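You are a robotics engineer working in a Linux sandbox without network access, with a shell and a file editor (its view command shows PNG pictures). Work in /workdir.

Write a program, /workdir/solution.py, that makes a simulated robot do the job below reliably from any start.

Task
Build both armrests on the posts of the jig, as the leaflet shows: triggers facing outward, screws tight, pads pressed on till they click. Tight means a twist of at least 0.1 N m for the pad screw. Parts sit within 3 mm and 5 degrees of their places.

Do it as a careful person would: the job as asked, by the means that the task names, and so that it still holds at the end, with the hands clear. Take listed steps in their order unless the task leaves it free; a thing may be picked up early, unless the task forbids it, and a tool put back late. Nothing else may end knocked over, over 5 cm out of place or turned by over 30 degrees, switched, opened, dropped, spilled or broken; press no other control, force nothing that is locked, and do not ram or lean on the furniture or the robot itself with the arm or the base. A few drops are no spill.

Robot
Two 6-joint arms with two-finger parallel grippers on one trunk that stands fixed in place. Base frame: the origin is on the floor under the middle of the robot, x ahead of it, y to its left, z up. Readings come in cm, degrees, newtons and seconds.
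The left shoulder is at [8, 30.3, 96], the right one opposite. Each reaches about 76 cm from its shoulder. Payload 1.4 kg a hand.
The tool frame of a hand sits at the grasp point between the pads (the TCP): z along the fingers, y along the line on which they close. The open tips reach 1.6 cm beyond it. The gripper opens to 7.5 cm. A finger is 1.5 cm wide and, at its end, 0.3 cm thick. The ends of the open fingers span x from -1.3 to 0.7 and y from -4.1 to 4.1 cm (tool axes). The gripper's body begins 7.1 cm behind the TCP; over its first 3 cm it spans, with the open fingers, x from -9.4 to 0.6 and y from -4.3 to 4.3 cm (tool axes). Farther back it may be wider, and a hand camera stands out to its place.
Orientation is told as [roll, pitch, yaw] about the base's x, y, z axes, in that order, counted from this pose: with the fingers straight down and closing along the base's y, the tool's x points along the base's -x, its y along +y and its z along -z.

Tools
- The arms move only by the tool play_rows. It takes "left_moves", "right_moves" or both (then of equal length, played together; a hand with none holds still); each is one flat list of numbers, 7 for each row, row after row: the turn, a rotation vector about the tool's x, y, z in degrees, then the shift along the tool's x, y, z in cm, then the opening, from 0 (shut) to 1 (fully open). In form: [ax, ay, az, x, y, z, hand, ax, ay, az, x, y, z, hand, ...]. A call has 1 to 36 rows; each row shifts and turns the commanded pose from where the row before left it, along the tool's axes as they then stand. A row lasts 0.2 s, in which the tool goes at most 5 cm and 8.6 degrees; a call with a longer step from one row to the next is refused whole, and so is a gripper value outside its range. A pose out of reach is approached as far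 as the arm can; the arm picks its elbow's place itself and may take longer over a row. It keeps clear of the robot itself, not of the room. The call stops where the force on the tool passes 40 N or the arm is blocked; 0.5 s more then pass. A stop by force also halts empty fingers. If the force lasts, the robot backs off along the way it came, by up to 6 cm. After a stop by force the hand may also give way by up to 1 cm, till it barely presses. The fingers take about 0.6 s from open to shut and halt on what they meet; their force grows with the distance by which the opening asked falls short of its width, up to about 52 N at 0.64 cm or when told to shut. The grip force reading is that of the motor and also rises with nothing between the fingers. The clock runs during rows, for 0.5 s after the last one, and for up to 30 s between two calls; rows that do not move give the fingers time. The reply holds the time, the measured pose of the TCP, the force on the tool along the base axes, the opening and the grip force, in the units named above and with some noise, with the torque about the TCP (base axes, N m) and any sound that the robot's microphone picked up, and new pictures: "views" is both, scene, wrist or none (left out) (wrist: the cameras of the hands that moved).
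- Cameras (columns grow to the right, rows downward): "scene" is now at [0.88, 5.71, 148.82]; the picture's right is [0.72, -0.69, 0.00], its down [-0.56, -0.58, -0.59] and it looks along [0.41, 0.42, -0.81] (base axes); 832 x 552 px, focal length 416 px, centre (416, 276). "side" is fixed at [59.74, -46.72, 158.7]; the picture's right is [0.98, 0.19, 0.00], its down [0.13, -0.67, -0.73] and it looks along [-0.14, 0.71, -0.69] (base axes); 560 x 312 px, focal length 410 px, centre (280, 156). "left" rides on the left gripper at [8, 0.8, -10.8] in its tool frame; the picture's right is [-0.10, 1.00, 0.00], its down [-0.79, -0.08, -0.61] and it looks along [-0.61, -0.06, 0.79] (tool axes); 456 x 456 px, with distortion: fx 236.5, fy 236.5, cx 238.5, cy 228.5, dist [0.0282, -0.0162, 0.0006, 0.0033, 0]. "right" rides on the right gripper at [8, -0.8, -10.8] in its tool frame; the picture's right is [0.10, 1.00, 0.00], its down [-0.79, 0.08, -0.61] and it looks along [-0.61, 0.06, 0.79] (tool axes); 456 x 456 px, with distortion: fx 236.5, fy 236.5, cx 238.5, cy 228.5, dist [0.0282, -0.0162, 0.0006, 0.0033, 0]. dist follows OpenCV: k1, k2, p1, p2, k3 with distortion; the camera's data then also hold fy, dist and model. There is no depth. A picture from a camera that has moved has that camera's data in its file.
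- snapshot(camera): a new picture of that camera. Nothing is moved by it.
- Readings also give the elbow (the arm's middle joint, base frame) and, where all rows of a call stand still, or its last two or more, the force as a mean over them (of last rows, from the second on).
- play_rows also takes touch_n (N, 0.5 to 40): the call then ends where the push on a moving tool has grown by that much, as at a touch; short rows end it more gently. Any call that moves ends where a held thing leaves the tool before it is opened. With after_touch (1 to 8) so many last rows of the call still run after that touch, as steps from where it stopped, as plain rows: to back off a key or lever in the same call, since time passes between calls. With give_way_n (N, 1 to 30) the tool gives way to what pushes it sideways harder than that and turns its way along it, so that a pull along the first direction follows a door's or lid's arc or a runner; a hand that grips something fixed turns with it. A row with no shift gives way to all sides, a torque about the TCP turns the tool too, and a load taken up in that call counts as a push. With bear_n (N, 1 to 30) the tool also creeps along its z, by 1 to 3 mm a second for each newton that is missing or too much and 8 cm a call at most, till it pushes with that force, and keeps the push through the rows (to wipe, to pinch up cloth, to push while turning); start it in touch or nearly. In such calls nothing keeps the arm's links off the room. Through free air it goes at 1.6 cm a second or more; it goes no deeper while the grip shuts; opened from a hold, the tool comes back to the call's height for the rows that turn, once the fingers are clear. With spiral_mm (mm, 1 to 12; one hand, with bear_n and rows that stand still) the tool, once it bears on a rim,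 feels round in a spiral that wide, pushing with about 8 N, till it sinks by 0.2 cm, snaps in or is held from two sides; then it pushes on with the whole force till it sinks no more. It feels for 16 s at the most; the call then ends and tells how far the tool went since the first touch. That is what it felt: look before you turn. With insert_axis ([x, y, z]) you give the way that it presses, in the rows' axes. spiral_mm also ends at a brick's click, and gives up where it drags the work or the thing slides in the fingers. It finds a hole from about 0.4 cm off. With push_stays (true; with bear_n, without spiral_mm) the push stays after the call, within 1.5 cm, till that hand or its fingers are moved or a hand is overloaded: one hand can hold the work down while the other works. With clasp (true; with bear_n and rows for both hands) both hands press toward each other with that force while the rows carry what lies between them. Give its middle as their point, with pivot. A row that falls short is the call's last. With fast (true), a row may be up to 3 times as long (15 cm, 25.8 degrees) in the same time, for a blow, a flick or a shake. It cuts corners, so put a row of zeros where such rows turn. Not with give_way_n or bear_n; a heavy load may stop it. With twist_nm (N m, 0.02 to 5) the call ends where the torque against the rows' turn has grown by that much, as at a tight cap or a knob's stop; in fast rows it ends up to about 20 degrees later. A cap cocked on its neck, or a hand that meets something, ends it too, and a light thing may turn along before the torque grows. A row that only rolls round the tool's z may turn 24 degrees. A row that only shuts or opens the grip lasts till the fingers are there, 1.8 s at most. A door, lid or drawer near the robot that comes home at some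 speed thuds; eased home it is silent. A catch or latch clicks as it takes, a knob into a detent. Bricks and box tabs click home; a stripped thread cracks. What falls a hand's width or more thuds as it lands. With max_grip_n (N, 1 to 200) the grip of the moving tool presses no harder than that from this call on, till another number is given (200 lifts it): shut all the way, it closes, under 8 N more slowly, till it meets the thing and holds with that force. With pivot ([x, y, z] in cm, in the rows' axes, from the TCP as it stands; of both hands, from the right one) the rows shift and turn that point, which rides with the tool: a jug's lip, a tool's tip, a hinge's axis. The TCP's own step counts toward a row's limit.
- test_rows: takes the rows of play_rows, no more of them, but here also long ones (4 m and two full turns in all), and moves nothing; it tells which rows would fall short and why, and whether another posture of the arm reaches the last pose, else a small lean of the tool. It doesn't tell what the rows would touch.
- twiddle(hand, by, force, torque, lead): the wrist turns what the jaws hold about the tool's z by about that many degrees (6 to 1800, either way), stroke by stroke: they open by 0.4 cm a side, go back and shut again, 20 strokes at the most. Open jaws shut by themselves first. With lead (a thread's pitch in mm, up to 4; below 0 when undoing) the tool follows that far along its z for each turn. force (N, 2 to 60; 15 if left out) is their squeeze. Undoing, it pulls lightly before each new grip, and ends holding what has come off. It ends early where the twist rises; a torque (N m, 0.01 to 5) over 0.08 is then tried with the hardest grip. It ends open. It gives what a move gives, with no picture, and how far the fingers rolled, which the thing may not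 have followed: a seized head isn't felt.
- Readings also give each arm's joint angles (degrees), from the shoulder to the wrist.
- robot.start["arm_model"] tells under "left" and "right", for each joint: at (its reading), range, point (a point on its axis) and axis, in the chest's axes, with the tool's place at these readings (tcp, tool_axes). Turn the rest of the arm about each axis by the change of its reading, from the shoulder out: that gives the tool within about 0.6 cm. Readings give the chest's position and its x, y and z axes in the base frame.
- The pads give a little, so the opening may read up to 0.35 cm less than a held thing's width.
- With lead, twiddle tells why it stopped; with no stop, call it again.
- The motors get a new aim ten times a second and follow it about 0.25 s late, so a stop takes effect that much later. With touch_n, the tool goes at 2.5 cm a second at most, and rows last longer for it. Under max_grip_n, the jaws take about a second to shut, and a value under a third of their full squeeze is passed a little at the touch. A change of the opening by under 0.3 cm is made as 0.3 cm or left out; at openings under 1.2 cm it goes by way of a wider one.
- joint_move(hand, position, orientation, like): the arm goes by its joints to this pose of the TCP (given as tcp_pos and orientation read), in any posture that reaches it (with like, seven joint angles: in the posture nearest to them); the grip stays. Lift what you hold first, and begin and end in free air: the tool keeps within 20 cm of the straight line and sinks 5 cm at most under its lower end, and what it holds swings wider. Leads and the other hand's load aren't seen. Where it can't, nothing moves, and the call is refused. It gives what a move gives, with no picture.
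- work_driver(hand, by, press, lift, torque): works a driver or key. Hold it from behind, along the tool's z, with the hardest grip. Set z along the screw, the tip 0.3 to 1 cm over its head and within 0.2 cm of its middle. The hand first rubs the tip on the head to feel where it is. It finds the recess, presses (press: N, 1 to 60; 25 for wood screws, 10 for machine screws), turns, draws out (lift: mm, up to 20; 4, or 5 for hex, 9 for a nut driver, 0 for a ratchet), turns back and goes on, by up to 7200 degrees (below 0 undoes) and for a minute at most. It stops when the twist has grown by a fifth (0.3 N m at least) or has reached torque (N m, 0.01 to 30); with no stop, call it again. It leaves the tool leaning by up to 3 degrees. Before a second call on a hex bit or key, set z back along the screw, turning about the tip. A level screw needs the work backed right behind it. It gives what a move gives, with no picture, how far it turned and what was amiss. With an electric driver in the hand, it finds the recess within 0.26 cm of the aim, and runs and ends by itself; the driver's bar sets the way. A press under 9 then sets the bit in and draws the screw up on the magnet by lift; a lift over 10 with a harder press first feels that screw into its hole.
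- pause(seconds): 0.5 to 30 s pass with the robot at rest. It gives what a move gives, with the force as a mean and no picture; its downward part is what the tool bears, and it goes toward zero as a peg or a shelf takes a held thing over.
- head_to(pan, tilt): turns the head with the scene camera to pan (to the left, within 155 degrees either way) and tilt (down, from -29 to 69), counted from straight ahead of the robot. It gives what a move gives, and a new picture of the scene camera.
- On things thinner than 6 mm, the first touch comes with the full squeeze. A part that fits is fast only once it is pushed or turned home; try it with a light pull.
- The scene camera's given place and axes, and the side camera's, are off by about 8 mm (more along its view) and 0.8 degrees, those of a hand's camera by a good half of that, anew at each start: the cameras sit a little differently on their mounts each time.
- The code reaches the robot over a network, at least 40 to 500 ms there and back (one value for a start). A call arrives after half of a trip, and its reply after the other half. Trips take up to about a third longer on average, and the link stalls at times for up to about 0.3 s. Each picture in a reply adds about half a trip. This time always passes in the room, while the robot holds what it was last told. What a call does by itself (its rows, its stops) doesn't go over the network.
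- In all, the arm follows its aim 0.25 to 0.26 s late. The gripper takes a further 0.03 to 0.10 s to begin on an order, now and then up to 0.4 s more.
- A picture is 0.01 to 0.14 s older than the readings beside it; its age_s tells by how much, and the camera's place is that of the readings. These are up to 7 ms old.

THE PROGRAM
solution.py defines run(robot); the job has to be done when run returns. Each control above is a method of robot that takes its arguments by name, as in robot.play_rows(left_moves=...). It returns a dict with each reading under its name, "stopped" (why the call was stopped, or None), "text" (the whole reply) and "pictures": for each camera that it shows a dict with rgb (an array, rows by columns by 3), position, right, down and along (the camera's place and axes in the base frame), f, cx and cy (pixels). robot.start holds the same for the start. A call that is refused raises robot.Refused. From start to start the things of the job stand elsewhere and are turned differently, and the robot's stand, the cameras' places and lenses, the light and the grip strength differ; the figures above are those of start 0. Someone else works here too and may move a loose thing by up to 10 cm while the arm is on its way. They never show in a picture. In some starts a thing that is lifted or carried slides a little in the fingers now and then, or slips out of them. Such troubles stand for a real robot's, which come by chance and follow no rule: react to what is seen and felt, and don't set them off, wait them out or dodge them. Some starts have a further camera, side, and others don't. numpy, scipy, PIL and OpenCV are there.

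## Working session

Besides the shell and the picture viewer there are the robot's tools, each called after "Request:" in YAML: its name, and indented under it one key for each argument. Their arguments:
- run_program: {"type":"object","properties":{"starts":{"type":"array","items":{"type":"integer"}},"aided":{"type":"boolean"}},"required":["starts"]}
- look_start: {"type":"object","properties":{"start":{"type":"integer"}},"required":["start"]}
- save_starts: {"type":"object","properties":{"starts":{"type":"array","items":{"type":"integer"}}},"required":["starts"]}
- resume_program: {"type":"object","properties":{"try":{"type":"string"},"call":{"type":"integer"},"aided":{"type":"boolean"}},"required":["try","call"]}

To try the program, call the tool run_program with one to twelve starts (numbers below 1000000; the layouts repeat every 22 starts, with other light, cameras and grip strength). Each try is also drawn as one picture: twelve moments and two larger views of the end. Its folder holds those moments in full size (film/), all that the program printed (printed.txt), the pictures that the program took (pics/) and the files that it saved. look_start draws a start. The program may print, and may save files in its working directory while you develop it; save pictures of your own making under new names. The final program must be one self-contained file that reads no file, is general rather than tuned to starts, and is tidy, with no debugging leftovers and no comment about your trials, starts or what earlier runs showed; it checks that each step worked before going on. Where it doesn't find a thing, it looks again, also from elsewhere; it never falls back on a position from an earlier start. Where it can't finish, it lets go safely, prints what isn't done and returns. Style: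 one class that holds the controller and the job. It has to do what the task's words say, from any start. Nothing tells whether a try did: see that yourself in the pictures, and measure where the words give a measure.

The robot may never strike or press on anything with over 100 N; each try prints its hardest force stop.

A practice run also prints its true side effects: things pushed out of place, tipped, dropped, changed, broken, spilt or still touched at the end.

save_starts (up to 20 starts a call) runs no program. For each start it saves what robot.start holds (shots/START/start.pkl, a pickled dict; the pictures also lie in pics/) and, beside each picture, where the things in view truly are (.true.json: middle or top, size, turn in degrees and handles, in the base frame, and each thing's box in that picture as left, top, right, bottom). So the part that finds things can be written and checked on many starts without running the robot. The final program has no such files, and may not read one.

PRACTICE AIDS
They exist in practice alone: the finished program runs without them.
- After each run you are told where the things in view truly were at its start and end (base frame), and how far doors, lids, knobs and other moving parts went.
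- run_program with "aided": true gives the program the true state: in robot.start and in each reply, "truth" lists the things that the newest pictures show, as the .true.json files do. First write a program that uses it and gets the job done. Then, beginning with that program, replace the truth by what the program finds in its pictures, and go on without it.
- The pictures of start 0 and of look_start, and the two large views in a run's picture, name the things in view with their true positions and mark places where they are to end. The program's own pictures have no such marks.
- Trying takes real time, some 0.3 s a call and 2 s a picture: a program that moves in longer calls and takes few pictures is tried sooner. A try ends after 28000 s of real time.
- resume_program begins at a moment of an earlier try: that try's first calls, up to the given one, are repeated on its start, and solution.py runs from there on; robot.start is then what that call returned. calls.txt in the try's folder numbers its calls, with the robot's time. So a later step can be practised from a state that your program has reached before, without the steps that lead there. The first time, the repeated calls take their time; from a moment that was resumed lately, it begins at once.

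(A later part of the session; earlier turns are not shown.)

```bash
cd /workdir && cat light.py && cp full.py full_rake.py && cat > rel_exp.py <<'E'
from devb import *
import json
def run(robot):
    c=json.load(open('/workdir/rel.json'))
    D=Dev(robot,'/workdir/runs/%s/%s'%(c['run'],c['state']))
    L=pickle.load(open('/workdir/runs/%s/light.pkl'%c['run'],'rb'))
    for h,arm in D.arms.items():
        s=L[c['call']][3][h]
        arm.aim,arm.read,arm.slack,arm.base,arm.grip,arm.width=s['aim'],s['read'],s['slack'],s['base'],s['grip'],s['width']
        arm.opening=0 if s['held'] else 7.5;arm.load=np.zeros(6)
    D.take_readings(robot.start);arm=D.arms[c['arm']]
    def show(tag,r=None):
        d=D.call('snapshot',camera=c['arm']);d2=D.call('snapshot',camera=D.other(arm).name)
        T={(t['name'],tuple(t['centre'])):t for t in d.get('truth',[])+d2.get('truth',[]) if t['name'] in KIND and norm(np.array(t['centre'][:2])-D.tool(arm)[:2,3])<9}
        print(tag,'tips',fmt(apply(D.tool(arm),FINGERTIPS)),'w',arm.width,D.sounds,[(KIND[t['name']][:3],t['centre'],t.get('yaw'),t.get('tilt')) for t in T.values()])
    show('start')
    exec(c['code'])
    show('end');D.save()
E
cat > rel.json <<'E'
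{"run":"070_start72","state":"state_0599.pkl","call":641,"arm":"left","code":"D.jaws(arm,arm.width+0.5)"}
E
printf "import sys;sys.path.insert(0,'/workdir')\nfrom rel_exp import run\n" > solution.py; sed -n 640,645p runs/070_start72/calls.txt | cut -c1-200
```

```text
from devb import *
def light(run):
    f='runs/%s/light.pkl'%run
    if not os.path.exists(f):
        L=readlog(run)
        pickle.dump([(c,k,{a:(list(b) if a=='pictures' else b) for a,b in d.items() if a!='arm_model'},s) for c,k,d,s in L],open(f,'wb'))
    return pickle.load(open(f,'rb'))
def runs(*tags): return [d.split('/')[1] for t in tags for d in sorted(glob.glob('runs/%s_*'%t)) if os.path.exists(d+'/log.pkl')]
def notes(run): return [(int(l.split()[0]),l.split(None,1)[1].strip()) for l in open('runs/%s/notes.txt'%run) if l[:1].isdigit() and ' ' in l.strip()]
640 1917.8 s snapshot
641 1925.4 s play_rows
642 1927.3 s play_rows
643 1930.8 s play_rows
644 1931.1 s snapshot
645 1931.6 s snapshot
```

Request:
resume_program:
  try: "070_start72"
  call: 641
  aided: true

```text
start 72: the program ran to its end; ended at 1930 s after 5 calls; force stops 0; side effects: none; picture: runs/071_start72/film.png
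truly, at the start (base frame, cm): arm column middle [35.5, 24.5, 78.2], turned 167.0 degrees; height trigger middle [39.1, 35.5, 74.8], turned 81.0 degrees; trigger spring middle [46.3, 16.9, 74.9], turned -45.0 degrees; pad plate middle [50.2, 33.0, 74.5], turned -87.0 degrees; arm column middle [58.3, -11.7, 78.2], turned 118.0 degrees; height trigger middle [35.1, 2.7, 74.8], turned 127.0 degrees; trigger spring middle [46.6, 12.5, 74.9], turned -155.0 degrees; pad plate middle [57.7, -20.0, 74.5], turned -88.0 degrees; pad screw middle [53.0, 30.0, 74.4], turned -96.0 degrees; pad screw middle [65.2, 6.2, 74.4], turned -87.0 degrees; arm pad middle [55.3, 49.2, 75.4], turned -12.0 degrees; pad screw middle [32.2, -3.9, 74.4], turned 156.0 degrees; pad screw middle [43.3, 23.3, 74.4], turned -52.0 degrees; arm pad middle [55.6, -32.0, 75.4], turned -93.0 degrees; edge strip middle [54.1, -39.0, 74.4], turned -90.0 degrees; back slat middle [55.6, -44.0, 75.4], turned 0.0 degrees
truly, at the end (base frame, cm): arm column middle [55.6, 14.0, 81.7], turned 90.0 degrees; height trigger middle [55.5, -1.4, 85.1], turned -91.0 degrees; trigger spring middle [57.1, -1.5, 86.5], turned -121.0 degrees; pad plate middle [55.6, 14.1, 86.4], turned -90.0 degrees; arm column middle [55.6, 0.0, 81.7], turned -91.0 degrees; height trigger middle [55.6, 15.4, 85.1], turned 90.0 degrees; trigger spring middle [55.7, 14.0, 85.8], turned 156.0 degrees; pad plate middle [63.2, -5.5, 75.4], turned -29.0 degrees; pad screw middle [80.8, -0.8, 74.4], turned -83.0 degrees; pad screw middle [27.1, -20.7, 74.4], turned -114.0 degrees; arm pad middle [55.3, 49.2, 75.4], turned -12.0 degrees; arm pad middle [55.6, -32.0, 75.4], turned -93.0 degrees; electric cross screwdriver middle [70.0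, -8.7, 89.9], turned -90.0 degrees; way bar (green end pushed in: it drives in; red: o middle [69.5, -8.7, 84.8], slid to 0.5 (shut -0.5, open 0.5); cross screwdriver middle [70.0, -17.2, 84.1], turned -90.0 degrees; electric cross screwdriver shaft middle [70.1, -8.7, 79.5], turned to 0.0 degrees (shut 0.0, open 360.0)
truly, parts that move: way bar (green end pushed in: it drives in; red: o slides from -5 (shut) to 5 (open) mm: 5 at the start, 5 to 5 on the way, 5 at the end; electric cross screwdriver shaft turns from 0 (shut) to 360 (open) degrees: 0 at the start, 0 to 0 on the way, 0 at the end
start tips [59 0.22 87] w 0.97 [] [('tri', [55.6, -1.3, 85.1], -90.0, 0), ('spr', [55.6, 0.2, 85.8], -75.0, 0), ('col', [55.6, 0.0, 81.7], -90.0, 0), ('pla', [55.5, 0.3, 86.4], -93.0, 0), ('scr', [59.1, 0.1, 86.3], 62.0, 0)]
end tips [60 -0.06 89] w 1.44 [] [('tri', [55.5, -1.4, 85.1], -91.0, 0), ('spr', [57.1, -1.5, 86.5], -121.0, 91), ('col', [55.6, 0.0, 81.7], -91.0, 0), ('pla', [62.4, -4.8, 76.0], -43.0, 25), ('pla', [63.2, -5.5, 75.4], -29.0, 27)]
```

```bash
cd /workdir; cat > rel.json <<'E'
{"run":"070_start72","state":"state_0599.pkl","call":641,"arm":"left","code":"arm.held=None;D.hoist(arm,FINGERTIPS,0.2);show('hoisted');D.jaws(arm,arm.width+0.5)"}
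E
```

```text
(no output)
```

Request:
resume_program:
  try: "070_start72"
  call: 641
  aided: true

```text
start 72: the program ran to its end; ended at 1935 s after 9 calls; force stops 0; side effects: none; picture: runs/072_start72/film.png
truly, at the start (base frame, cm): arm column middle [35.5, 24.5, 78.2], turned 167.0 degrees; height trigger middle [39.1, 35.5, 74.8], turned 81.0 degrees; trigger spring middle [46.3, 16.9, 74.9], turned -45.0 degrees; pad plate middle [50.2, 33.0, 74.5], turned -87.0 degrees; arm column middle [58.3, -11.7, 78.2], turned 118.0 degrees; height trigger middle [35.1, 2.7, 74.8], turned 127.0 degrees; trigger spring middle [46.6, 12.5, 74.9], turned -155.0 degrees; pad plate middle [57.7, -20.0, 74.5], turned -88.0 degrees; pad screw middle [53.0, 30.0, 74.4], turned -96.0 degrees; pad screw middle [65.2, 6.2, 74.4], turned -87.0 degrees; arm pad middle [55.3, 49.2, 75.4], turned -12.0 degrees; pad screw middle [32.2, -3.9, 74.4], turned 156.0 degrees; pad screw middle [43.3, 23.3, 74.4], turned -52.0 degrees; arm pad middle [55.6, -32.0, 75.4], turned -93.0 degrees; edge strip middle [54.1, -39.0, 74.4], turned -90.0 degrees; back slat middle [55.6, -44.0, 75.4], turned 0.0 degrees
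truly, at the end (base frame, cm): arm column middle [55.6, 14.0, 81.7], turned 90.0 degrees; height trigger middle [55.6, -1.3, 85.1], turned -90.0 degrees; trigger spring middle [55.6, 0.2, 85.8], turned -75.0 degrees; pad plate middle [55.6, 14.1, 86.4], turned -90.0 degrees; arm column middle [55.6, 0.0, 81.7], turned -90.0 degrees; height trigger middle [55.6, 15.4, 85.1], turned 90.0 degrees; pad plate middle [55.5, 0.3, 86.4], turned -93.0 degrees; pad screw middle [59.2, 0.1, 86.3], turned 59.0 degrees; pad screw middle [27.1, -20.7, 74.4], turned -114.0 degrees; arm pad middle [55.3, 49.2, 75.4], turned -12.0 degrees; arm pad middle [55.6, -32.0, 75.4], turned -93.0 degrees; electric cross screwdriver middle [70.0, -8.7, 89.9], turned -90.0 degrees; way bar (green end pushed in: it drives in; red: o middle [69.5, -8.7, 84.8], slid to 0.5 (shut -0.5, open 0.5); cross screwdriver middle [70.0, -17.2, 84.1], turned -90.0 degrees; electric cross screwdriver shaft middle [70.1, -8.7, 79.5], turned to 0.0 degrees (shut 0.0, open 360.0); edge strip middle [54.1, -39.0, 74.4], turned -90.0 degrees
truly, parts that move: way bar (green end pushed in: it drives in; red: o slides from -5 (shut) to 5 (open) mm: 5 at the start, 5 to 5 on the way, 5 at the end; electric cross screwdriver shaft turns from 0 (shut) to 360 (open) degrees: 0 at the start, 0 to 0 on the way, 0 at the end
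start tips [59 0.22 87] w 0.97 [] [('tri', [55.6, -1.3, 85.1], -90.0, 0), ('spr', [55.6, 0.2, 85.8], -75.0, 0), ('col', [55.6, 0.0, 81.7], -90.0, 0), ('pla', [55.5, 0.3, 86.4], -93.0, 0), ('scr', [59.1, 0.1, 86.3], 62.0, 0)]
hoisted tips [59 0.33 87] w 0.97 [] [('tri', [55.6, -1.3, 85.1], -90.0, 0), ('spr', [55.6, 0.2, 85.8], -75.0, 0), ('col', [55.6, 0.0, 81.7], -90.0, 0), ('pla', [55.5, 0.3, 86.4], -93.0, 0), ('scr', [59.1, 0.1, 86.4], 61.0, 2)]
end tips [59 0.37 87] w 1.44 [] [('tri', [55.6, -1.3, 85.1], -90.0, 0), ('spr', [55.6, 0.2, 85.8], -75.0, 0), ('col', [55.6, 0.0, 81.7], -90.0, 0), ('pla', [55.5, 0.3, 86.4], -93.0, 0), ('scr', [59.2, 0.1, 86.3], 59.0, 0)]
```

```bash
cd /workdir; python3 t_v.py 072_72 3 1 2 4 5 7 8 2>&1 | tail -1; cat runs/072_start72/calls.txt | tail -12
```

```text
ValueError: max() iterable argument is empty
639 1917.3 s snapshot
640 1917.8 s snapshot
641 1925.4 s play_rows
642 1925.9 s snapshot
643 1926.4 s snapshot
644 1928.6 s play_rows
645 1930.7 s play_rows
646 1931.0 s snapshot
647 1931.5 s snapshot
648 1933.4 s play_rows
649 1933.8 s snapshot
650 1934.3 s snapshot
```

```bash
cd /workdir && grep -E "^1(3|4|5)[0-9] " runs/070_start65/notes.txt | cut -c1-190 | head -60; cat t_m.py | head -40; ls runs/070_start65/state* | head -8 | tr '\n' ' '; python3 t_v.py 070_65 4 136 139 140 143 144 145 146
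```

```text
130   probe 0.51 0.40 0 [0.01 -0.01] 1.05
131   probe 0.51 0.43 0.20 [0.02 -0.01] 1.05
133   truth col(55.6 10.0 81.7 y-90 t0)
133 CHECKPOINT 0133 t=498 real=459
135 stock [28 13] [('col', 27, 13, 0.77), ('tri', 35, 10, 0.71)]
135 MOVE column [27 13] left 0.21 (1, 'column') False [34 2.61 140 26 73 -54] [7.39 38 82 40 93 8.06]
136 pre-grasp [0.93] [0.21 0.06 -0.00] [-0.01 -0.01 -0.03 -0.14 -0.05 0.06]
138   settle [0.36 -0.27 -0.67 0.38 0.11 -0.25] [34 1.65 139 27 73 -53]
139   settle [0.13 -0.06 -0.08 0.06 -0.55 -0.01] [34 3.17 139 27 73 -54]
140   settle [-0.10 0.05 -0.09 0.32 0.07 0.13] [34 3.15 139 26 73 -54]
141   settle [0.03 -0.03 -0.08 0.14 -0.27 -0.04] [34 3.14 139 26 73 -54]
142 gripped [0.03 -0.02 0.08 -0.24 0.14 0.13] 3.74 53.70
143 SLOW left [53 25 97] [54 25 92]
148 measured [169 0.37 161 0.45 15 0.27 59 0.61] [-0.19 -0.04 -0.42 2.64 -0.84 -1.24] [0.11 0.07 -0.00 0.25 0.01 0.04] [-0.12 0.03 0.17 -0.11 -0.26 0.22] [0.86 0.95 0.89]
148 measured [177 0.43 151 0.52 15 0.27 59 0.64] [0.52 0.01 -0.71 2.26 -0.89 0.82] [0.13 0.09 0.02 0.30 -0.05 0.03] [-0.11 0.02 0.15 -0.08 -0.26 0.23] [0.87 0.95 0.89]
148 measured [169 0.40 160 0.44 15 0.33 59 0.61] [-0.19 -0.03 -0.44 2.40 11 -1.41] [0.11 0.08 0.01 0.27 0.01 0.04] [-0.12 0.02 0.16 -0.11 -0.27 0.21] [0.87 0.94 0.90]
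148 measured [172 0.39 147 0.46 15 0.33 59 0.59] [0.39 -0.06 -0.76 1.44 -11 -2.45] [0.12 0.08 0.01 0.28 -0.02 0.04] [-0.11 0.02 0.16 -0.10 -0.27 0.21] [0.87 0.94 0.89]
148 measured [168 0.43 156 0.35 15 0.40 58 0.64] [1.17 -0.06 -0.54 -4.55 20 -0.27] [0.11 0.08 0.01 0.27 -0.00 0.04] [-0.11 0.02 0.16 -0.11 -0.27 0.21] [0.87 0.94 0.89]
148 measured [166 0.74 161 0.26 14 0.57 59 0.59] [-1.46 -0.04 0.08 -1.82 2.57 -1.89] [0.10 0.08 0.02 0.28 0.03 0.04] [-0.12 0.01 0.17 -0.12 -0.27 0.19] [0.87 0.94 0.89]
148 measured [109 0.55 145 0.25 4.00 0.25 59 0.58] [0.14 0.04 0.10 -2.96 -4.06 -0.71] [0.12 0.08 0.00 0.27 -0.03 0.04] [-0.11 0.03 0.16 -0.10 -0.26 0.22] [0.86 0.95 0.90]
148 measured [155 0.56 151 0.18 18 0.44 59 0.59] [-0.42 0.04 0.41 -1.03 14 -3.24] [0.11 0.07 0.00 0.23 0.02 0.05] [-0.12 0.02 0.16 -0.11 -0.27 0.20] [0.87 0.94 0.90]
149   settle [1.00 -0.34 -0.89 0.71 -0.85 -1.25] [8.55 11 116 7.14 95 6.39]
150   settle [0.89 -0.25 -0.91 0.73 -0.60 -1.06] [8.62 11 116 6.73 95 6.29]
151   settle [0.35 -0.19 -1.07 0.72 0.32 -0.93] [8.62 12 116 5.59 95 6.08]
151 TROUBLE the left hand is held up
151   truth col(55.6 10.0 81.7 y-90 t0) col(54.9 24.0 87.7 y90 t1)
151 CHECKPOINT 0151 t=571 real=538
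153 SLOW left [36 -7.06 110] [30 0.09 83]
154 !! stopped stopped in row 7 (left hand): the held thing left the tool; the commanded pose is now the measured one []
154 TROUBLE the column is not in the fingers
154   truth col(55.6 10.0 81.7 y-90 t0) col(54.9 24.0 87.7 y90 t1)
154 CHECKPOINT 0154 t=584 real=552
156 stock [51 18] [('pad', 40, 61, 0.76), ('pad', 61, -21, 0.6), ('pla', 49, 43, 0.75), ('pla', 37, -17, 0.26), ('tri', 35, 10, 0.71), ('tri', 41, 32, 0.65), ('scr', 28, 36, 0.63), ('scr', 2
158 stock [52 3.55] [('scr', 47, -9, 0.51), ('spr', 51, -2, 0.42)]
159 stock [68 7.63] []
from devb import *
def old(rgb):
    red, green, blue = np.moveaxis(np.log(rgb + 8), 2, 0)
    colour = np.dstack([red - green, blue - green, green])
    some = colour[::4, ::4].reshape(-1, 3)
    some = some[(abs(some - [-0.21, -0.12, 5]) < [0.14, 0.17, 0.9]).all(1)]
    if len(some) < 50: return np.float32([-0.17, -0.15, 5])
    return np.median(some[abs(some[:, 0] - np.percentile(some[:, 0], 35)) < 0.03], axis=0)
for d in sorted(glob.glob('/workdir/runs/068_*')):
    out=[]
    for cam in ('scene','left','right'):
        A=[];B=[]
        for f in sorted(glob.glob(d+'/pics/*_%s.png'%cam))[1:120:3]:
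            rgb=cv2.GaussianBlur(cv2.imread(f)[...,::-1].astype(np.float32),(0,0),.6)
            c=against_mat(rgb)[0,0];r,g,b=np.log(rgb[0,0]+8);A.append(np.array([r-g,b-g,g])-c);B.append(old(rgb))
        A=np.array(A);B=np.array(B);m=np.median(A,0)
        out.append('%s dev %.2f/%.2f odd %d/%d diff %s'%(fmt(m[:2]),abs(A-m)[:,0].max(),abs(B-m)[:,0].max(),(abs(A-m)[:,0]>.04).sum(),(abs(B-m)[:,0]>.04).sum(),fmt(np.median(A-B,0)[:1])))
    print(d[-2:],' | '.join(out))
runs/070_start65/state_0028.pkl runs/070_start65/state_0055.pkl runs/070_start65/state_0072.pkl runs/070_start65/state_0090.pkl runs/070_start65/state_0119.pkl runs/070_start65/state_0133.pkl runs/070_start65/state_0151.pkl runs/070_start65/state_0154.pkl 
```

View /workdir/v/a.png

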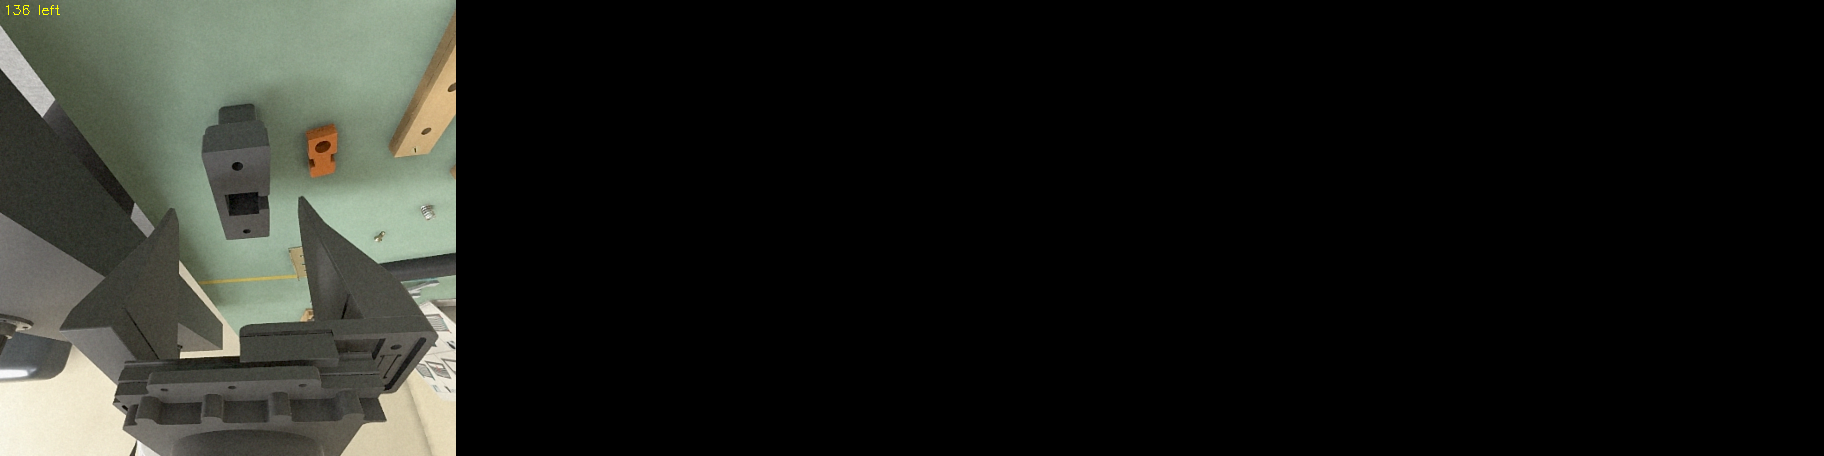

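```bash
cd /workdir && python3 t_q.py 070_65 left 142 155 | cut -c1-170; cat replay.py | head -40; python3 t_s.py 070_65 column | head -20
```

```text
142 play 3 open 0.00 w 3.74 F [0.3, -0.2, 1.3] tips [27.64 15.11 81.02] z [-0.01 -0.34 -0.94] y [1.00 0.00 -0.01] x [-0.00 0.94 -0.34] t=533.9  []
143 play 11 open 0.00 w 3.70 F [-1.3, 1.3, -2.1] tips [27.44 15.3  84.3 ] z [-0.01 -0.34 -0.94] y [1.00 0.00 -0.01] x [-0.00 0.94 -0.34] t=536.8  []
144 play 28 open 0.00 w 3.70 F [2.0, -0.8, 2.0] tips [53.74 24.54 92.29] z [0.35 0.00 -0.94] y [-0.01 1.00 -0.00] x [-0.94 -0.01 -0.35] t=544.0  []
145 play 0 open -1.00 w 3.70 F [2.4, -1.2, 1.2] tips [53.74 24.59 92.26] z [0.35 0.00 -0.94] y [-0.01 1.00 -0.00] x [-0.94 -0.01 -0.35] t=553.3  []
146 play 0 open -1.00 w 3.70 F [1.2, -0.8, 0.3] tips [53.76 24.59 92.26] z [0.35 0.00 -0.94] y [-0.01 1.00 -0.00] x [-0.94 -0.01 -0.35] t=555.4  []
147 snap 0 open -1.00 w 3.70 F None tips [53.76 24.59 92.26] z [0.35 0.00 -0.94] y [-0.01 1.00 -0.00] x [-0.94 -0.01 -0.35] t=0.0  []
148 snap 0 open -1.00 w 3.70 F None tips [53.76 24.59 92.26] z [0.35 0.00 -0.94] y [-0.01 1.00 -0.00] x [-0.94 -0.01 -0.35] t=0.0  []
149 play 16 open 0.00 w 3.70 F [-3.7, -1.6, 6.5] tips [52.07 24.94 90.83] z [0.72 -0.02 -0.70] y [0.02 1.00 -0.01] x [-0.70 0.00 -0.72] t=566.5  []
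150 play 8 open 0.00 w 3.70 F [-9.7, 0.7, 8.2] tips [52.16 24.85 90.83] z [0.72 -0.02 -0.69] y [0.02 1.00 -0.01] x [-0.69 0.01 -0.72] t=568.8  []
151 play 8 open 0.00 w 3.70 F [-11.1, -0.2, 11.4] tips [52.65 24.8  90.95] z [0.73 -0.03 -0.68] y [0.02 1.00 -0.01] x [-0.68 0.01 -0.73] t=571.2  []
152 play 0 open -1.00 w 3.70 F [-5.3, 0.8, 5.1] tips [53.91 24.6  90.87] z [0.76 -0.03 -0.65] y [0.04 1.00 -0.00] x [-0.65 0.02 -0.76] t=579.5  []
153 play 0 open -1.00 w 3.70 F [-4.8, 0.3, 5.1] tips [53.93 24.59 90.87] z [0.76 -0.03 -0.65] y [0.04 1.00 -0.00] x [-0.65 0.02 -0.76] t=581.6  []
154 play 36 open 0.00 w 0.00 F [-1.3, 1.1, -2.3] tips [51.94  8.46 98.19] z [0.70 -0.36 -0.61] y [0.47 0.88 0.02] x [-0.53 0.31 -0.79] t=584.4 stopped in row 7 (left hand
from off2 import *
from multiprocessing import Pool
import re,copy
NAME={'screw':'pad screw','spring':'trigger spring'}
def seqs(run,kind):
    N=open(run+'/notes.txt').read().split('\n');out=[];cur=None;ck=None
    for l in N:
        m=re.match(r'\d+ CHECKPOINT (\d+)',l)
        if m: ck=m[1]
        m=re.match(r'(\d+) MOVE (\w+) \[.*?\] (\w+) \S+ (None|\((-?1), (.*?)\))',l)
        if m:
            cur=None
            if m[2]==kind and m[4]!='None': cur=dict(run=run,ck=ck,arm=m[3],side=int(m[5]),hole=float(m[6]) if kind=='screw' else 0,M=[],i=int(m[1]));out.append(cur)
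        if cur is None: continue
        if 'INSERTED' in l or 'TROUBLE' in l: cur=None;continue
        if ' gripped' in l: cur['g']=int(l.split()[0])
        if ' measured' in l: cur['M'].append(int(l.split()[0]))
    return [c for c in out if c['M']]
def one(a):
    run,kind,variants=a;L=None;out=[]
    for c in seqs(run,kind):
        L=L or pickle.load(open(run+'/log.pkl','rb'));res={}
        for v,conf in variants.items():
            D=load('%s/state_%s.pkl'%(run,c['ck']));D.note=lambda *a,**k:None;arm=D.arms[c['arm']]
            t=body(kind,np.eye(4));t.loose=True;D.things=[x for x in D.things if not x.loose]+[t];arm.held=t;arm.first_grip=arm.grip=L[c['g']+1][3][arm.name]['grip']
            host=[p for p in D.posts if p.side==c['side']][0].parts['column'];E=[];keep={k:getattr(devb,k) for k in conf if k.isupper()}
            vars(devb).update({k:conf[k] for k in keep})
            for i in c['M'][:14]:
                restore(D,L,i,[i-1,i])
                if len(D.reply['pictures'])<2: continue
                if conf.get('first'): arm.grip=arm.first_grip
                D.measure(arm,host)
                T=L[i][2].get('truth',[])+L[i-1][2].get('truth',[]);here=arm.held.pose[:3,3]
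                S=[t for t in T if t['name']==NAME[kind] and t['centre'][2]>86.3 and norm(np.array(t['centre'][:2])-here[:2])<3];C=[t for t in T if t['name']=='arm column' and t['centre'][2]>81]
                if not S or not C: continue
                s=max(S,key=lambda t:t['centre'][2]);cc=min(C,key=lambda c:norm(np.array(c['centre'][:2])-s['centre'][:2]))
                d=apply(rot(Z,-cc['yaw']),np.array(s['centre'])-cc['centre'])+[0,0,4.2]
                E.append(apply(inv(host.pose)@arm.held.pose,[0,0,-.48 if kind=='screw' else .95])-d)
            vars(devb).update(keep);res[v]=np.array(E)
        out.append((run[5:].replace('_start','_'),c['i'],res))
0 at [32.5, 24.0, 78.2] y176.0 t0
0 at [58.8, -3.2, 78.2] y-113.0 t0
91 MOVE column [32 24] left 0.60 (-1, 'column') False [-0.29 8.55 134 39 62 -93] [25 41 79 35 102 24]
118 at [55.6, 10.0, 81.7] y-90.0 t0
119 INSERTED column 0.88 [0.01 -0.01]
121 MOVE column [59 -2.70] right 4.39 None False [38 57 64 30 129 49] [56 28 121 -11 64 -24]
135 at [27.5, 12.8, 78.2] y-1.0 t0
135 MOVE column [27 13] left 0.21 (1, 'column') False [34 2.61 140 26 73 -54] [7.39 38 82 40 93 8.06]
151 TROUBLE the left hand is held up
154 TROUBLE the column is not in the fingers
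156 at [55.6, 24.0, 81.7] y90.0 t0
204 TROUBLE the left arm was stopped: stopped in row 7 (left hand): the arm was blocked (hand on something outside
332 TROUBLE no column was found
439 TROUBLE no column was found
558 TROUBLE no column was found
677 TROUBLE no column was found
798 TROUBLE no column was found
914 TROUBLE no column was found
```

```bash
cd /workdir && cat off2.py; cat > t_65.py <<'E'
from off2 import *
from vis0 import tile
L=readlog('070_start65')
D=load('runs/070_start65/state_0133.pkl');arm=D.arms['left']
t=min(D.loose('column'),key=lambda t:t.pose[0,3]);arm.held=t;arm.first_grip=arm.grip=L[144][3]['left']['grip']
ims=[]
def note(*a,pictures=()):
    print(*map(fmt,a[:3]))
    for v,items in pictures:
        it=[i for i in items if i.kind=='column'][-1]
        ims.append(overlay(v,items,box=around(v,apply(world(it),[0,0,4]),130),sc=1.7,gam=.6))
D.note=note
restore(D,L,148,[147,148]);arm.grip=arm.first_grip;D.take_readings(D.reply) if 'left_tcp_pos' in D.reply else 0
try: D.measure(arm)
except Trouble as e: print(e)
tile([ims[k] for k in (0,1,10,11)] if len(ims)>11 else ims[:4],4)
E
python3 t_65.py
```

```text
from dv import *
import devb
class R: start={}
def load(state): return Dev(R,state)
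def restore(D,L,i,cams):
    """put D into the state at log index i, with pictures from neighbouring snapshots"""
    for h,a in D.arms.items():
        s=L[i][3][h];a.read=s['read'];a.slack=s['slack'];a.base=s['base'];a.width=s['width'];a.offset=s['offset']
    D.reply={'pictures':{k:v for j in cams for k,v in L[j][2]['pictures'].items()}}
def pairs(L): return [i for i in range(1,len(L)-1) if L[i][0]==L[i+1][0]=='snapshot' and L[i-1][0]!='snapshot']
def view_at(D,L,i):
    restore(D,L,i,[i]);n=[k for k in L[i][2]['pictures'] if k in('left','right')][0]
    return D.views(D.arms[n])[0]
def loadrun(run,state):
    f=sorted(glob.glob('runs/%s/state_%s*.pkl'%(run,state)))[0];D=load(f);D.out=sys.stdout
    return D,readlog(run)
measured [169 0.37 161 0.45 15 0.27 59 0.61] [-0.19 -0.04 -0.42 2.64 -0.84 -1.24]
measured [177 0.43 151 0.52 15 0.27 59 0.64] [0.52 0.01 -0.71 2.26 -0.89 0.82]
measured [169 0.40 160 0.44 15 0.33 59 0.61] [-0.19 -0.03 -0.44 2.40 11 -1.41]
measured [172 0.39 147 0.46 15 0.33 59 0.59] [0.39 -0.06 -0.76 1.44 -11 -2.45]
measured [168 0.43 156 0.35 15 0.40 58 0.64] [1.17 -0.06 -0.54 -4.55 20 -0.27]
measured [166 0.74 161 0.26 14 0.57 59 0.59] [-1.46 -0.04 0.08 -1.82 2.57 -1.89]
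measured [109 0.55 145 0.25 4.00 0.25 59 0.58] [0.14 0.04 0.10 -2.96 -4.06 -0.71]
measured [155 0.56 151 0.18 18 0.44 59 0.59] [-0.42 0.04 0.41 -1.03 14 -3.24]
```

View /workdir/v/a.png

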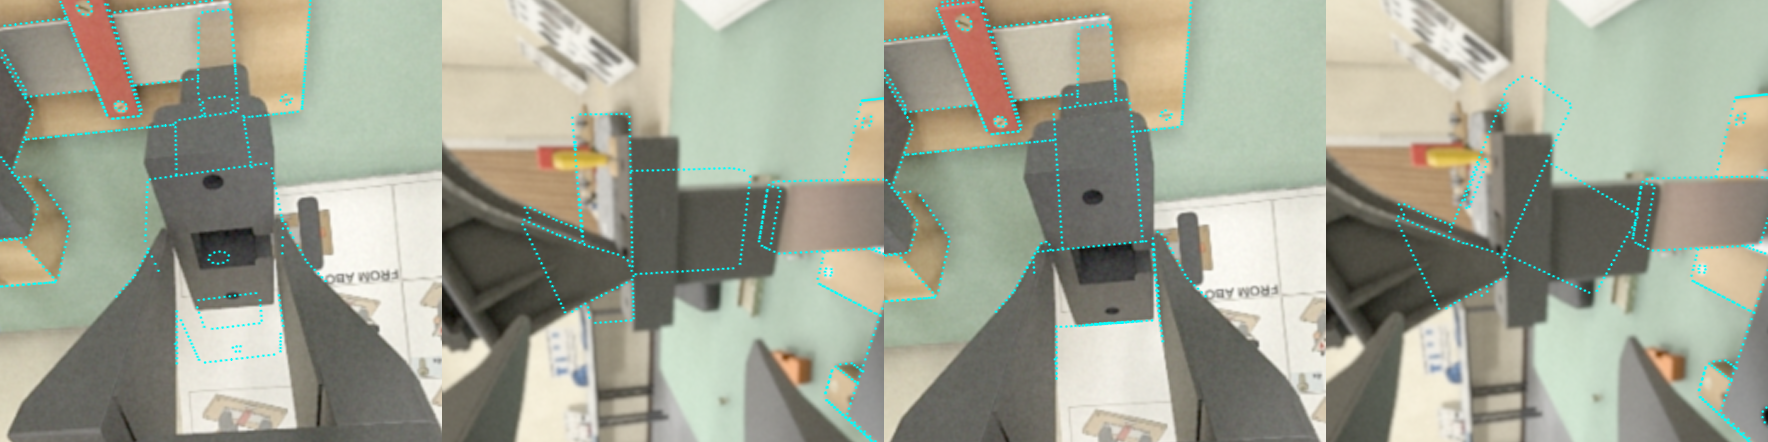

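```bash
cd /workdir && cat > t_st.py <<'E'
from light import *
import re,collections
S=collections.defaultdict(list);M=collections.defaultdict(list)
for r in runs('068','069','070'):
    N=notes(r);kind=None;groups=collections.defaultdict(list)
    for j,(n,l) in enumerate(N):
        if l.startswith('MOVE'): kind=l.split()[1]
        if l.startswith('driver'): kind='driver'
        if l.startswith('INSERTED') and N[j+1][1].split()[0] not in('inspected',):
            w=l.split();S[w[1]].append((float(w[2]),r[-2:],n,N[j-1][1][10:30]))
        if l.startswith('measured') and kind not in SHINY:
            a=np.array([float(x) for x in l.split('[')[1].split(']')[0].split()]).reshape(-1,2)
            groups[(n,kind)].append((overall(a[:2]),a[:2].ravel()))
    for (n,k),g in groups.items(): M[k].append((max(g,key=first)[0],len(g),r[-2:],n,fmt(max(g,key=first)[1])))
for k,v in S.items():
    v.sort();print(k,len(v),np.percentile([x[0] for x in v],[5,25,50]),v[:5])
for k,v in M.items():
    v.sort();print(k,len(v),'multi',sum(x[1]>1 for x in v),np.percentile([x[0] for x in v],[1,5,25,50]),[(round(x[0],2),*x[1:]) for x in v[:5]])
E
python3 t_st.py | sed 's/np.float64//g'
```

```text
column 47 [0.85 0.88 0.9 ] [(0.83, '67', 93, '[177 0.80 139 0.87] '), (0.84, '46', 133, '[183 0.86 125 0.82] '), (0.85, '54', 224, '[195 0.83 203 0.87] '), (0.86, '54', 127, '[210 0.87 91 0.84] ['), (0.87, '70', 259, '[190 0.91 73 0.75] [')]
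trigger 46 [0.86 0.89 0.91] [(0.83, '48', 323, '[119 0.85 53 0.79] ['), (0.86, '67', 205, '[126 0.89 72 0.81] ['), (0.86, '73', 241, '[114 0.91 61 0.77] ['), (0.87, '58', 234, '[136 0.88 68 0.87] ['), (0.88, '44', 282, '[118 0.91 82 0.84] [')]
spring 45 [0.77 0.86 0.92] [(0.68, '59', 438, '[18 0.67 10 0.70] [0'), (0.76, '66', 322, '[9.00 1.00 12 0.58] '), (0.77, '58', 339, '[18 0.78 13 0.77] [-'), (0.78, '73', 316, '[15 0.80 12 0.75] [-'), (0.79, '62', 334, '[14 0.79 14 0.79] [-')]
plate 44 [0.84 0.91 0.92] [(0.77, '75', 356, '[172 0.81 211 0.73] '), (0.83, '70', 448, '[170 0.88 233 0.79] '), (0.84, '67', 290, '[169 0.91 229 0.79] '), (0.85, '74', 390, '[184 0.88 225 0.82] '), (0.86, '50', 310, '[174 0.93 222 0.80] ')]
screw 85 [0.55 0.68 0.72] [(0.5, '70', 565, '[15 0.60 9.00 0.33] '), (0.52, '59', 764, '[18 0.50 9.00 0.56] '), (0.52, '72', 645, '[16 0.44 11 0.64] [-'), (0.54, '44', 755, '[13 0.69 11 0.36] [0'), (0.55, '67', 495, '[18 0.44 11 0.73] [-')]
pad 32 [0.9  0.93 0.94] [(0.88, '74', 779, '[100 0.99 126 0.79] '), (0.89, '50', 744, '[111 0.93 123 0.86] '), (0.9, '54', 822, '[96 0.97 130 0.85] ['), (0.9, '69', 748, '[113 0.92 120 0.88] '), (0.92, '67', 758, '[105 0.95 108 0.90] ')]
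column 133 multi 1 [0.78 0.8  0.85 0.87] [((0.5), 8, '65', 148, '[166 0.74 161 0.26]'), ((0.78), 1, '54', 212, '[238 0.82 172 0.73]'), ((0.79), 1, '65', 101, '[173 0.89 186 0.69]'), ((0.79), 1, '54', 207, '[238 0.82 171 0.74]'), ((0.79), 1, '46', 119, '[180 0.83 138 0.73]')]
trigger 230 multi 0 [0.77 0.81 0.86 0.89] [((0.77), 1, '58', 196, '[135 0.73 29 0.93]'), ((0.77), 1, '72', 310, '[130 0.80 34 0.65]'), ((0.77), 1, '58', 226, '[135 0.73 29 0.97]'), ((0.78), 1, '58', 218, '[135 0.73 29 1.00]'), ((0.78), 1, '48', 318, '[127 0.76 33 0.88]')]
plate 195 multi 0 [0.79 0.83 0.88 0.91] [((0.77), 1, '54', 421, '[152 0.81 219 0.74]'), ((0.79), 1, '75', 334, '[129 0.84 179 0.75]'), ((0.79), 1, '70', 430, '[141 0.94 202 0.69]'), ((0.8), 1, '75', 352, '[124 0.87 181 0.75]'), ((0.8), 1, '70', 444, '[134 0.90 193 0.73]')]
driver 621 multi 3 [0.78 0.82 0.89 0.92] [((0.66), 8, '74', 665, '[181 0.77 266 0.59]'), ((0.7), 8, '74', 670, '[183 0.78 267 0.64]'), ((0.71), 1, '72', 704, '[175 0.87 199 0.57]'), ((0.72), 2, '72', 786, '[179 0.93 133 0.44]'), ((0.72), 1, '60', 1289, '[197 0.91 190 0.53]')]
pad 72 multi 0 [0.82 0.84 0.88 0.92] [((0.81), 1, '73', 900, '[130 0.77 79 0.87]'), ((0.82), 1, '75', 857, '[127 0.87 114 0.77]'), ((0.83), 1, '48', 981, '[152 0.87 115 0.77]'), ((0.83), 1, '76', 835, '[156 0.81 99 0.86]'), ((0.85), 1, '69', 684, '[157 0.75 106 0.99]')]
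```

```bash
cd /workdir && for a in "070_72 13[4-9]|14[0-6]" "070_76 16[7-9]|17[0-9]"; do set -- $a; grep -E "^($2) " runs/${1/_/_start}/notes.txt | cut -c1-170; python3 t_s.py $1 column | head -14 | grep " at "; done; python3 t_q.py 070_72 left 136 144 | cut -c1-130;  python3 t_q.py 070_76 left 170 177 | cut -c1-130; python3 t_q.py 070_76 right 170 177 | cut -c1-130
```

```text
134   settle [0.24 -0.66 -1.69 -2.47 0.11 -0.50] [58 52 61 54 104 55]
135   settle [-0.26 0.74 1.09 2.59 -0.82 0.62] [57 55 62 55 106 55]
136   settle [-0.23 0.37 0.58 1.36 -0.59 0.42] [57 54 61 54 106 55]
137   settle [-0.19 0.10 -0.09 0.37 0.07 0.18] [57 54 61 54 106 55]
138   settle [0.10 0.05 -0.16 0.19 -0.71 -0.06] [57 54 61 54 105 55]
139   settle [-0.02 -0.08 -0.00 -0.08 -0.44 -0.05] [57 54 62 54 105 55]
140   settle [0.07 0.12 0.02 0.44 -0.48 0.06] [57 54 62 54 105 55]
141   settle [-0.00 -0.20 0.02 -0.20 -0.24 -0.12] [58 54 62 53 105 55]
142   settle [-0.02 0.05 0.08 0.42 -0.10 -0.02] [58 54 62 54 106 55]
143 gripped [-0.02 0.06 -0.08 -0.39 -0.10 0.16] 0.00 38.40
144 TROUBLE the column is not in the fingers
144   truth col(55.6 14.0 81.7 y90 t0)
144 CHECKPOINT 0144 t=538 real=520
146 stock [51 7.12] [('pad', 55, 49, 0.73), ('pad', 56, -32, 0.7), ('col', 38, 7, 0.66), ('pla', 50, 33, 0.66), ('pla', 58, -20, 0.69), ('tri', 35, 3, 0.67), ('tri', 39, 
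146   truth col(55.6 14.0 81.7 y90 t0) col(36.5 10.6 75.8 y115 t87)
146 CHECKPOINT 0146 t=547 real=535
0 at [35.5, 24.5, 78.2] y167.0 t0
0 at [58.3, -11.7, 78.2] y118.0 t0
74 at [35.2, 22.9, 78.2] y170.0 t0
89 at [35.8, 10.7, 78.2] y90.0 t0
114 at [55.6, 14.0, 81.7] y90.0 t0
167   truth col(55.6 -10.0 81.7 y-90 t0)
167 CHECKPOINT 0167 t=593 real=570
168 stock [35 26] [('col', 35, 26, 0.69)]
168 MOVE column [35 26] left 1.20 (1, 'column') False [22 4.82 143 9.08 118 48] [32 46 72 30 108 27]
170 pre-grasp [0.92] [-0.06 -0.05 -0.00] [-0.02 0.00 -0.02 0.31 -0.08 -0.23]
172   settle [0.15 -0.31 -0.62 -0.17 0.29 0.03] [22 4.07 142 11 118 48]
173   settle [0.11 -0.01 0.03 0.15 -0.72 0.13] [22 5.28 142 11 118 48]
174   settle [0.09 -0.04 0.02 0.10 -0.61 0.10] [22 5.26 142 10 118 48]
175   settle [-0.02 0.04 -0.07 0.40 -0.19 0.05] [22 5.13 142 10 118 48]
176 gripped [0.06 0.07 0.05 -0.23 -0.37 0.10] 0.00 39.10
177 TROUBLE the column is not in the fingers
177   truth col(55.6 -10.0 81.7 y-90 t0)
177 CHECKPOINT 0177 t=631 real=594
179 stock [50 -1.38] [('pad', 56, 40, 0.75), ('pad', 48, -38, 0.61), ('col', 36, 31, 0.64), ('pla', 53, -18, 0.7), ('pla', 62, 24, 0.78), ('tri', 24, 12, 0.8), ('tri', 35
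179   truth col(55.6 -10.0 81.7 y-90 t0) col(37.0 25.5 75.8 y98 t87)
179 CHECKPOINT 0179 t=639 real=605
0 at [43.3, 15.0, 78.2] y-94.0 t0
0 at [66.1, -0.9, 78.2] y141.0 t0
138 at [55.6, -10.0, 81.7] y-90.0 t0
168 at [35.8, 24.9, 78.2] y121.0 t0
179 at [37.0, 25.5, 75.8] y98.0 t87
193 at [36.5, 16.4, 75.8] y-21.0 t87
136 play 0 open -1.00 w 7.49 F [0.4, 1.0, -0.8] tips [-10.96  67.4  106.62] z [-0.22 0.51 -0.83] y [-0.91 -0.41 -0.01] x [0.34 -0.
137 play 0 open -1.00 w 7.49 F [-0.6, -0.3, 0.2] tips [-10.96  67.4  106.62] z [-0.22 0.51 -0.83] y [-0.91 -0.41 -0.01] x [0.34 -0
138 play 0 open -1.00 w 7.49 F [-0.1, -0.4, -0.2] tips [-10.96  67.4  106.62] z [-0.22 0.51 -0.83] y [-0.91 -0.41 -0.01] x [0.34 -
139 play 0 open -1.00 w 7.49 F [-1.8, -0.8, 0.4] tips [-10.96  67.4  106.62] z [-0.22 0.51 -0.83] y [-0.91 -0.41 -0.01] x [0.34 -0
140 play 0 open -1.00 w 7.49 F [0.0, -0.3, 0.0] tips [-10.96  67.4  106.62] z [-0.22 0.51 -0.83] y [-0.91 -0.41 -0.01] x [0.34 -0.
141 play 0 open -1.00 w 7.49 F [0.1, 1.0, -0.6] tips [-10.96  67.4  106.62] z [-0.22 0.51 -0.83] y [-0.91 -0.41 -0.01] x [0.34 -0.
142 play 0 open -1.00 w 7.49 F [0.5, -0.3, 0.0] tips [-10.96  67.4  106.62] z [-0.22 0.51 -0.83] y [-0.91 -0.41 -0.01] x [0.34 -0.
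143 play 0 open -1.00 w 7.49 F [0.5, -0.4, 0.6] tips [-10.96  67.4  106.62] z [-0.22 0.51 -0.83] y [-0.91 -0.41 -0.01] x [0.34 -0.
170 play 34 open 7.50 w 7.50 F [1.0, -0.4, 0.3] tips [33.45 25.62 84.  ] z [0.50 0.32 -0.81] y [-0.52 0.85 0.01] x [-0.69 -0.42 -0
171 play 3 open 4.70 w 4.69 F [1.2, -1.7, -0.3] tips [33.5  25.71 84.05] z [0.50 0.31 -0.81] y [-0.52 0.85 0.01] x [-0.69 -0.42 -0
172 play 10 open 4.70 w 4.69 F [1.0, -2.4, -0.8] tips [33.54 25.55 81.61] z [0.50 0.31 -0.81] y [-0.53 0.85 0.00] x [-0.69 -0.42 -
173 play 8 open 4.70 w 4.69 F [0.9, 0.0, -1.7] tips [33.27 25.38 80.97] z [0.49 0.31 -0.82] y [-0.53 0.85 0.01] x [-0.70 -0.42 -0.
174 play 8 open 4.70 w 4.69 F [1.8, 0.1, -1.1] tips [33.29 25.4  80.98] z [0.49 0.31 -0.81] y [-0.53 0.85 0.01] x [-0.70 -0.42 -0.
175 play 8 open 4.70 w 4.69 F [0.6, -1.3, 0.3] tips [33.44 25.3  81.07] z [0.50 0.31 -0.81] y [-0.53 0.85 -0.00] x [-0.69 -0.43 -0
176 play 3 open 0.00 w 0.00 F [-0.7, -0.9, 0.4] tips [33.45 25.3  81.07] z [0.50 0.31 -0.81] y [-0.53 0.85 -0.00] x [-0.69 -0.43 -
170 play 0 open -1.00 w 7.46 F [2.2, 1.2, -1.7] tips [-12.56 -66.62 107.13] z [-0.22 -0.52 -0.83] y [0.91 -0.42 0.01] x [0.35 0.75
171 play 0 open -1.00 w 7.46 F [1.4, 0.7, -0.4] tips [-12.56 -66.62 107.13] z [-0.22 -0.52 -0.83] y [0.91 -0.42 0.01] x [0.35 0.75
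172 play 0 open -1.00 w 7.46 F [0.5, 1.9, -1.4] tips [-12.56 -66.62 107.13] z [-0.22 -0.52 -0.83] y [0.91 -0.42 0.01] x [0.35 0.75
173 play 0 open -1.00 w 7.46 F [0.3, 0.4, -1.3] tips [-12.56 -66.62 107.14] z [-0.22 -0.52 -0.83] y [0.91 -0.42 0.01] x [0.35 0.75
174 play 0 open -1.00 w 7.46 F [1.1, 1.5, -1.4] tips [-12.58 -66.62 107.14] z [-0.22 -0.52 -0.83] y [0.91 -0.42 0.01] x [0.35 0.75
175 play 0 open -1.00 w 7.46 F [0.9, 1.7, -1.8] tips [-12.58 -66.61 107.16] z [-0.22 -0.52 -0.83] y [0.91 -0.42 0.01] x [0.35 0.75
176 play 0 open -1.00 w 7.46 F [1.2, 1.7, -2.3] tips [-12.58 -66.61 107.16] z [-0.22 -0.52 -0.83] y [0.91 -0.42 0.01] x [0.35 0.75
```

```bash
cd /workdir && grep -E "^(11[5-9]|12[0-9]|13[0-3]) " runs/070_start72/notes.txt | cut -c1-170;  python3 t_q.py 070_72 right 126 145 | cut -c1-135; python3 - <<'E'
from devb import *
for r,a,b in (('070_start72',114,147),('070_start76',166,180)):
    L=readlog(r)
    for i in range(a,b):
        T=[(t['centre'],t.get('yaw'),t.get('tilt')) for t in L[i][2].get('truth',[]) if t['name']=='arm column' and t['centre'][2]<81] if L[i][2].get('pictures') else None
        if T: print(i,T)
E
python3 t_v.py 070_76 3 168 170 179
```

```text
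115 inspected [177 0.90 169 0.86] [-0.02 -0.02 -0.05 0.09 -0.12 0.05]
115 INSERTED column 0.88 [0.02 -0.05]
115   truth col(55.6 14.0 81.7 y90 t0)
115 CHECKPOINT 0115 t=416 real=409
118 stock [36 10] [('col', 35, 11, 0.53), ('tri', 35, 3, 0.81)]
118 MOVE column [35 11] right 4.54 None False [60 50 69 48 109 56] [56 30 104 25 76 -32]
123 pre-grasp [0.62] [0.12 -0.02 0.04] [0.15 0.00 0.32 -0.10 -0.22 0.05]
123 TROUBLE the column is no longer where it was
123   truth col(55.6 14.0 81.7 y90 t0)
123 CHECKPOINT 0123 t=457 real=444
125 stock [51 7.12] [('pad', 55, 49, 0.73), ('pad', 56, -32, 0.7), ('pla', 50, 33, 0.66), ('pla', 58, -20, 0.69), ('tri', 35, 3, 0.81), ('tri', 39, 36, 0.76), ('scr', 28,
126 stock [32 13] [('col', 36, 11, 0.59), ('tri', 35, 3, 0.67)]
126   truth col(55.6 14.0 81.7 y90 t0)
126 CHECKPOINT 0126 t=479 real=474
127 stock [36 11] [('col', 35, 11, 0.7), ('tri', 35, 3, 0.67)]
127 MOVE column [35 11] right 4.69 None False [58 53 63 52 106 55] [32 8.04 135 27 72 -57]
132 pre-grasp [0.94] [0.30 -0.07 0.00] [0.03 0.00 0.03 0.07 -0.22 -0.03]
126 play 0 open -1.00 w 7.49 F [0.1, -0.1, -0.8] tips [-13.05 -67.58 106.39] z [-0.22 -0.50 -0.84] y [0.90 -0.44 0.02] x [0.38 0.75 -0.
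127 play 0 open -1.00 w 7.49 F [-0.1, 0.0, -0.1] tips [-13.06 -67.58 106.41] z [-0.22 -0.50 -0.84] y [0.90 -0.44 0.02] x [0.38 0.75 -0.
128 play 0 open -1.00 w 7.49 F [-0.1, 0.0, 0.0] tips [-13.06 -67.59 106.45] z [-0.23 -0.50 -0.83] y [0.90 -0.44 0.02] x [0.37 0.75 -0.5
129 play 36 open 7.50 w 7.49 F [-3.0, -5.7, -1.2] tips [32.87 10.3  84.29] z [0.34 -0.00 -0.94] y [-0.01 1.00 -0.01] x [-0.94 -0.01 -0.
130 play 3 open 7.50 w 7.49 F [0.9, 0.9, 0.0] tips [32.9  10.35 84.28] z [0.34 -0.00 -0.94] y [-0.01 1.00 -0.00] x [-0.94 -0.01 -0.34] 
131 paus 0 open -1.00 w 7.49 F [0.8, 0.6, -0.3] tips [32.9  10.35 84.28] z [0.34 -0.00 -0.94] y [-0.01 1.00 -0.00] x [-0.94 -0.01 -0.34
132 snap 0 open -1.00 w 7.49 F None tips [32.9  10.35 84.28] z [0.34 -0.00 -0.94] y [-0.01 1.00 -0.00] x [-0.94 -0.01 -0.34] t=0.0  []
133 play 3 open 4.70 w 4.72 F [1.9, 2.3, 0.0] tips [32.89 10.36 84.18] z [0.35 -0.00 -0.94] y [-0.01 1.00 -0.01] x [-0.94 -0.01 -0.35] 
134 play 10 open 4.70 w 4.72 F [-2.2, -2.8, 1.7] tips [33.79 11.63 82.64] z [0.34 0.04 -0.94] y [-0.01 1.00 0.04] x [-0.94 0.01 -0.34] 
135 play 8 open 4.70 w 4.72 F [0.3, 0.3, -0.7] tips [33.92  9.57 79.86] z [0.33 -0.05 -0.94] y [0.01 1.00 -0.05] x [-0.95 -0.01 -0.33] 
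136 play 8 open 4.70 w 4.72 F [0.5, -0.4, -0.4] tips [33.97 10.06 80.37] z [0.33 -0.02 -0.94] y [0.01 1.00 -0.02] x [-0.94 -0.00 -0.33]
137 play 8 open 4.70 w 4.72 F [0.3, 0.7, 0.4] tips [34.01 10.49 81.04] z [0.34 -0.01 -0.94] y [0.00 1.00 -0.01] x [-0.94 0.00 -0.34] t=
138 play 8 open 4.70 w 4.72 F [-1.1, -2.0, 0.7] tips [33.73 10.56 81.11] z [0.33 -0.00 -0.94] y [-0.00 1.00 -0.00] x [-0.94 -0.00 -0.33
139 play 8 open 4.70 w 4.72 F [-0.9, -2.2, 0.3] tips [33.83 10.65 80.95] z [0.33 0.00 -0.94] y [-0.00 1.00 0.00] x [-0.94 -0.00 -0.33] 
140 play 8 open 4.70 w 4.72 F [0.0, 1.2, 0.3] tips [33.74 10.45 80.93] z [0.33 -0.01 -0.94] y [0.00 1.00 -0.01] x [-0.94 -0.00 -0.33] t
141 play 8 open 4.70 w 4.72 F [-1.6, -1.8, 0.3] tips [33.81 10.76 80.93] z [0.34 0.00 -0.94] y [-0.00 1.00 0.00] x [-0.94 -0.00 -0.34] 
142 play 8 open 4.70 w 4.72 F [3.2, 5.5, 0.1] tips [33.82 10.5  80.86] z [0.34 -0.01 -0.94] y [-0.00 1.00 -0.01] x [-0.94 -0.00 -0.34] 
143 play 3 open 0.00 w 0.00 F [0.9, 2.7, 0.8] tips [33.82 10.48 80.78] z [0.34 -0.01 -0.94] y [-0.00 1.00 -0.01] x [-0.94 -0.00 -0.34] 
144 play 11 open 0.00 w 0.00 F [-1.0, -2.1, -0.1] tips [33.86 10.43 84.61] z [0.34 0.00 -0.94] y [0.00 1.00 0.00] x [-0.94 0.00 -0.34] 
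114 [([35.8, 10.7, 78.2], 90.0, 0)]
115 [([35.8, 10.7, 78.2], 90.0, 0)]
118 [([35.8, 10.7, 78.2], 90.0, 0)]
121 [([35.8, 10.7, 78.2], 90.0, 0)]
123 [([35.8, 10.7, 78.2], 90.0, 0)]
125 [([35.8, 10.7, 78.2], 90.0, 0)]
126 [([35.8, 10.7, 78.2], 90.0, 0)]
127 [([35.8, 10.7, 78.2], 90.0, 0)]
130 [([35.8, 10.7, 78.2], 90.0, 0)]
132 [([35.8, 10.7, 78.2], 90.0, 0)]
146 [([36.5, 10.6, 75.8], 115.0, 87)]
168 [([35.8, 24.9, 78.2], 121.0, 0)]
170 [([35.8, 24.9, 78.2], 121.0, 0)]
179 [([37.0, 25.5, 75.8], 98.0, 87)]
```

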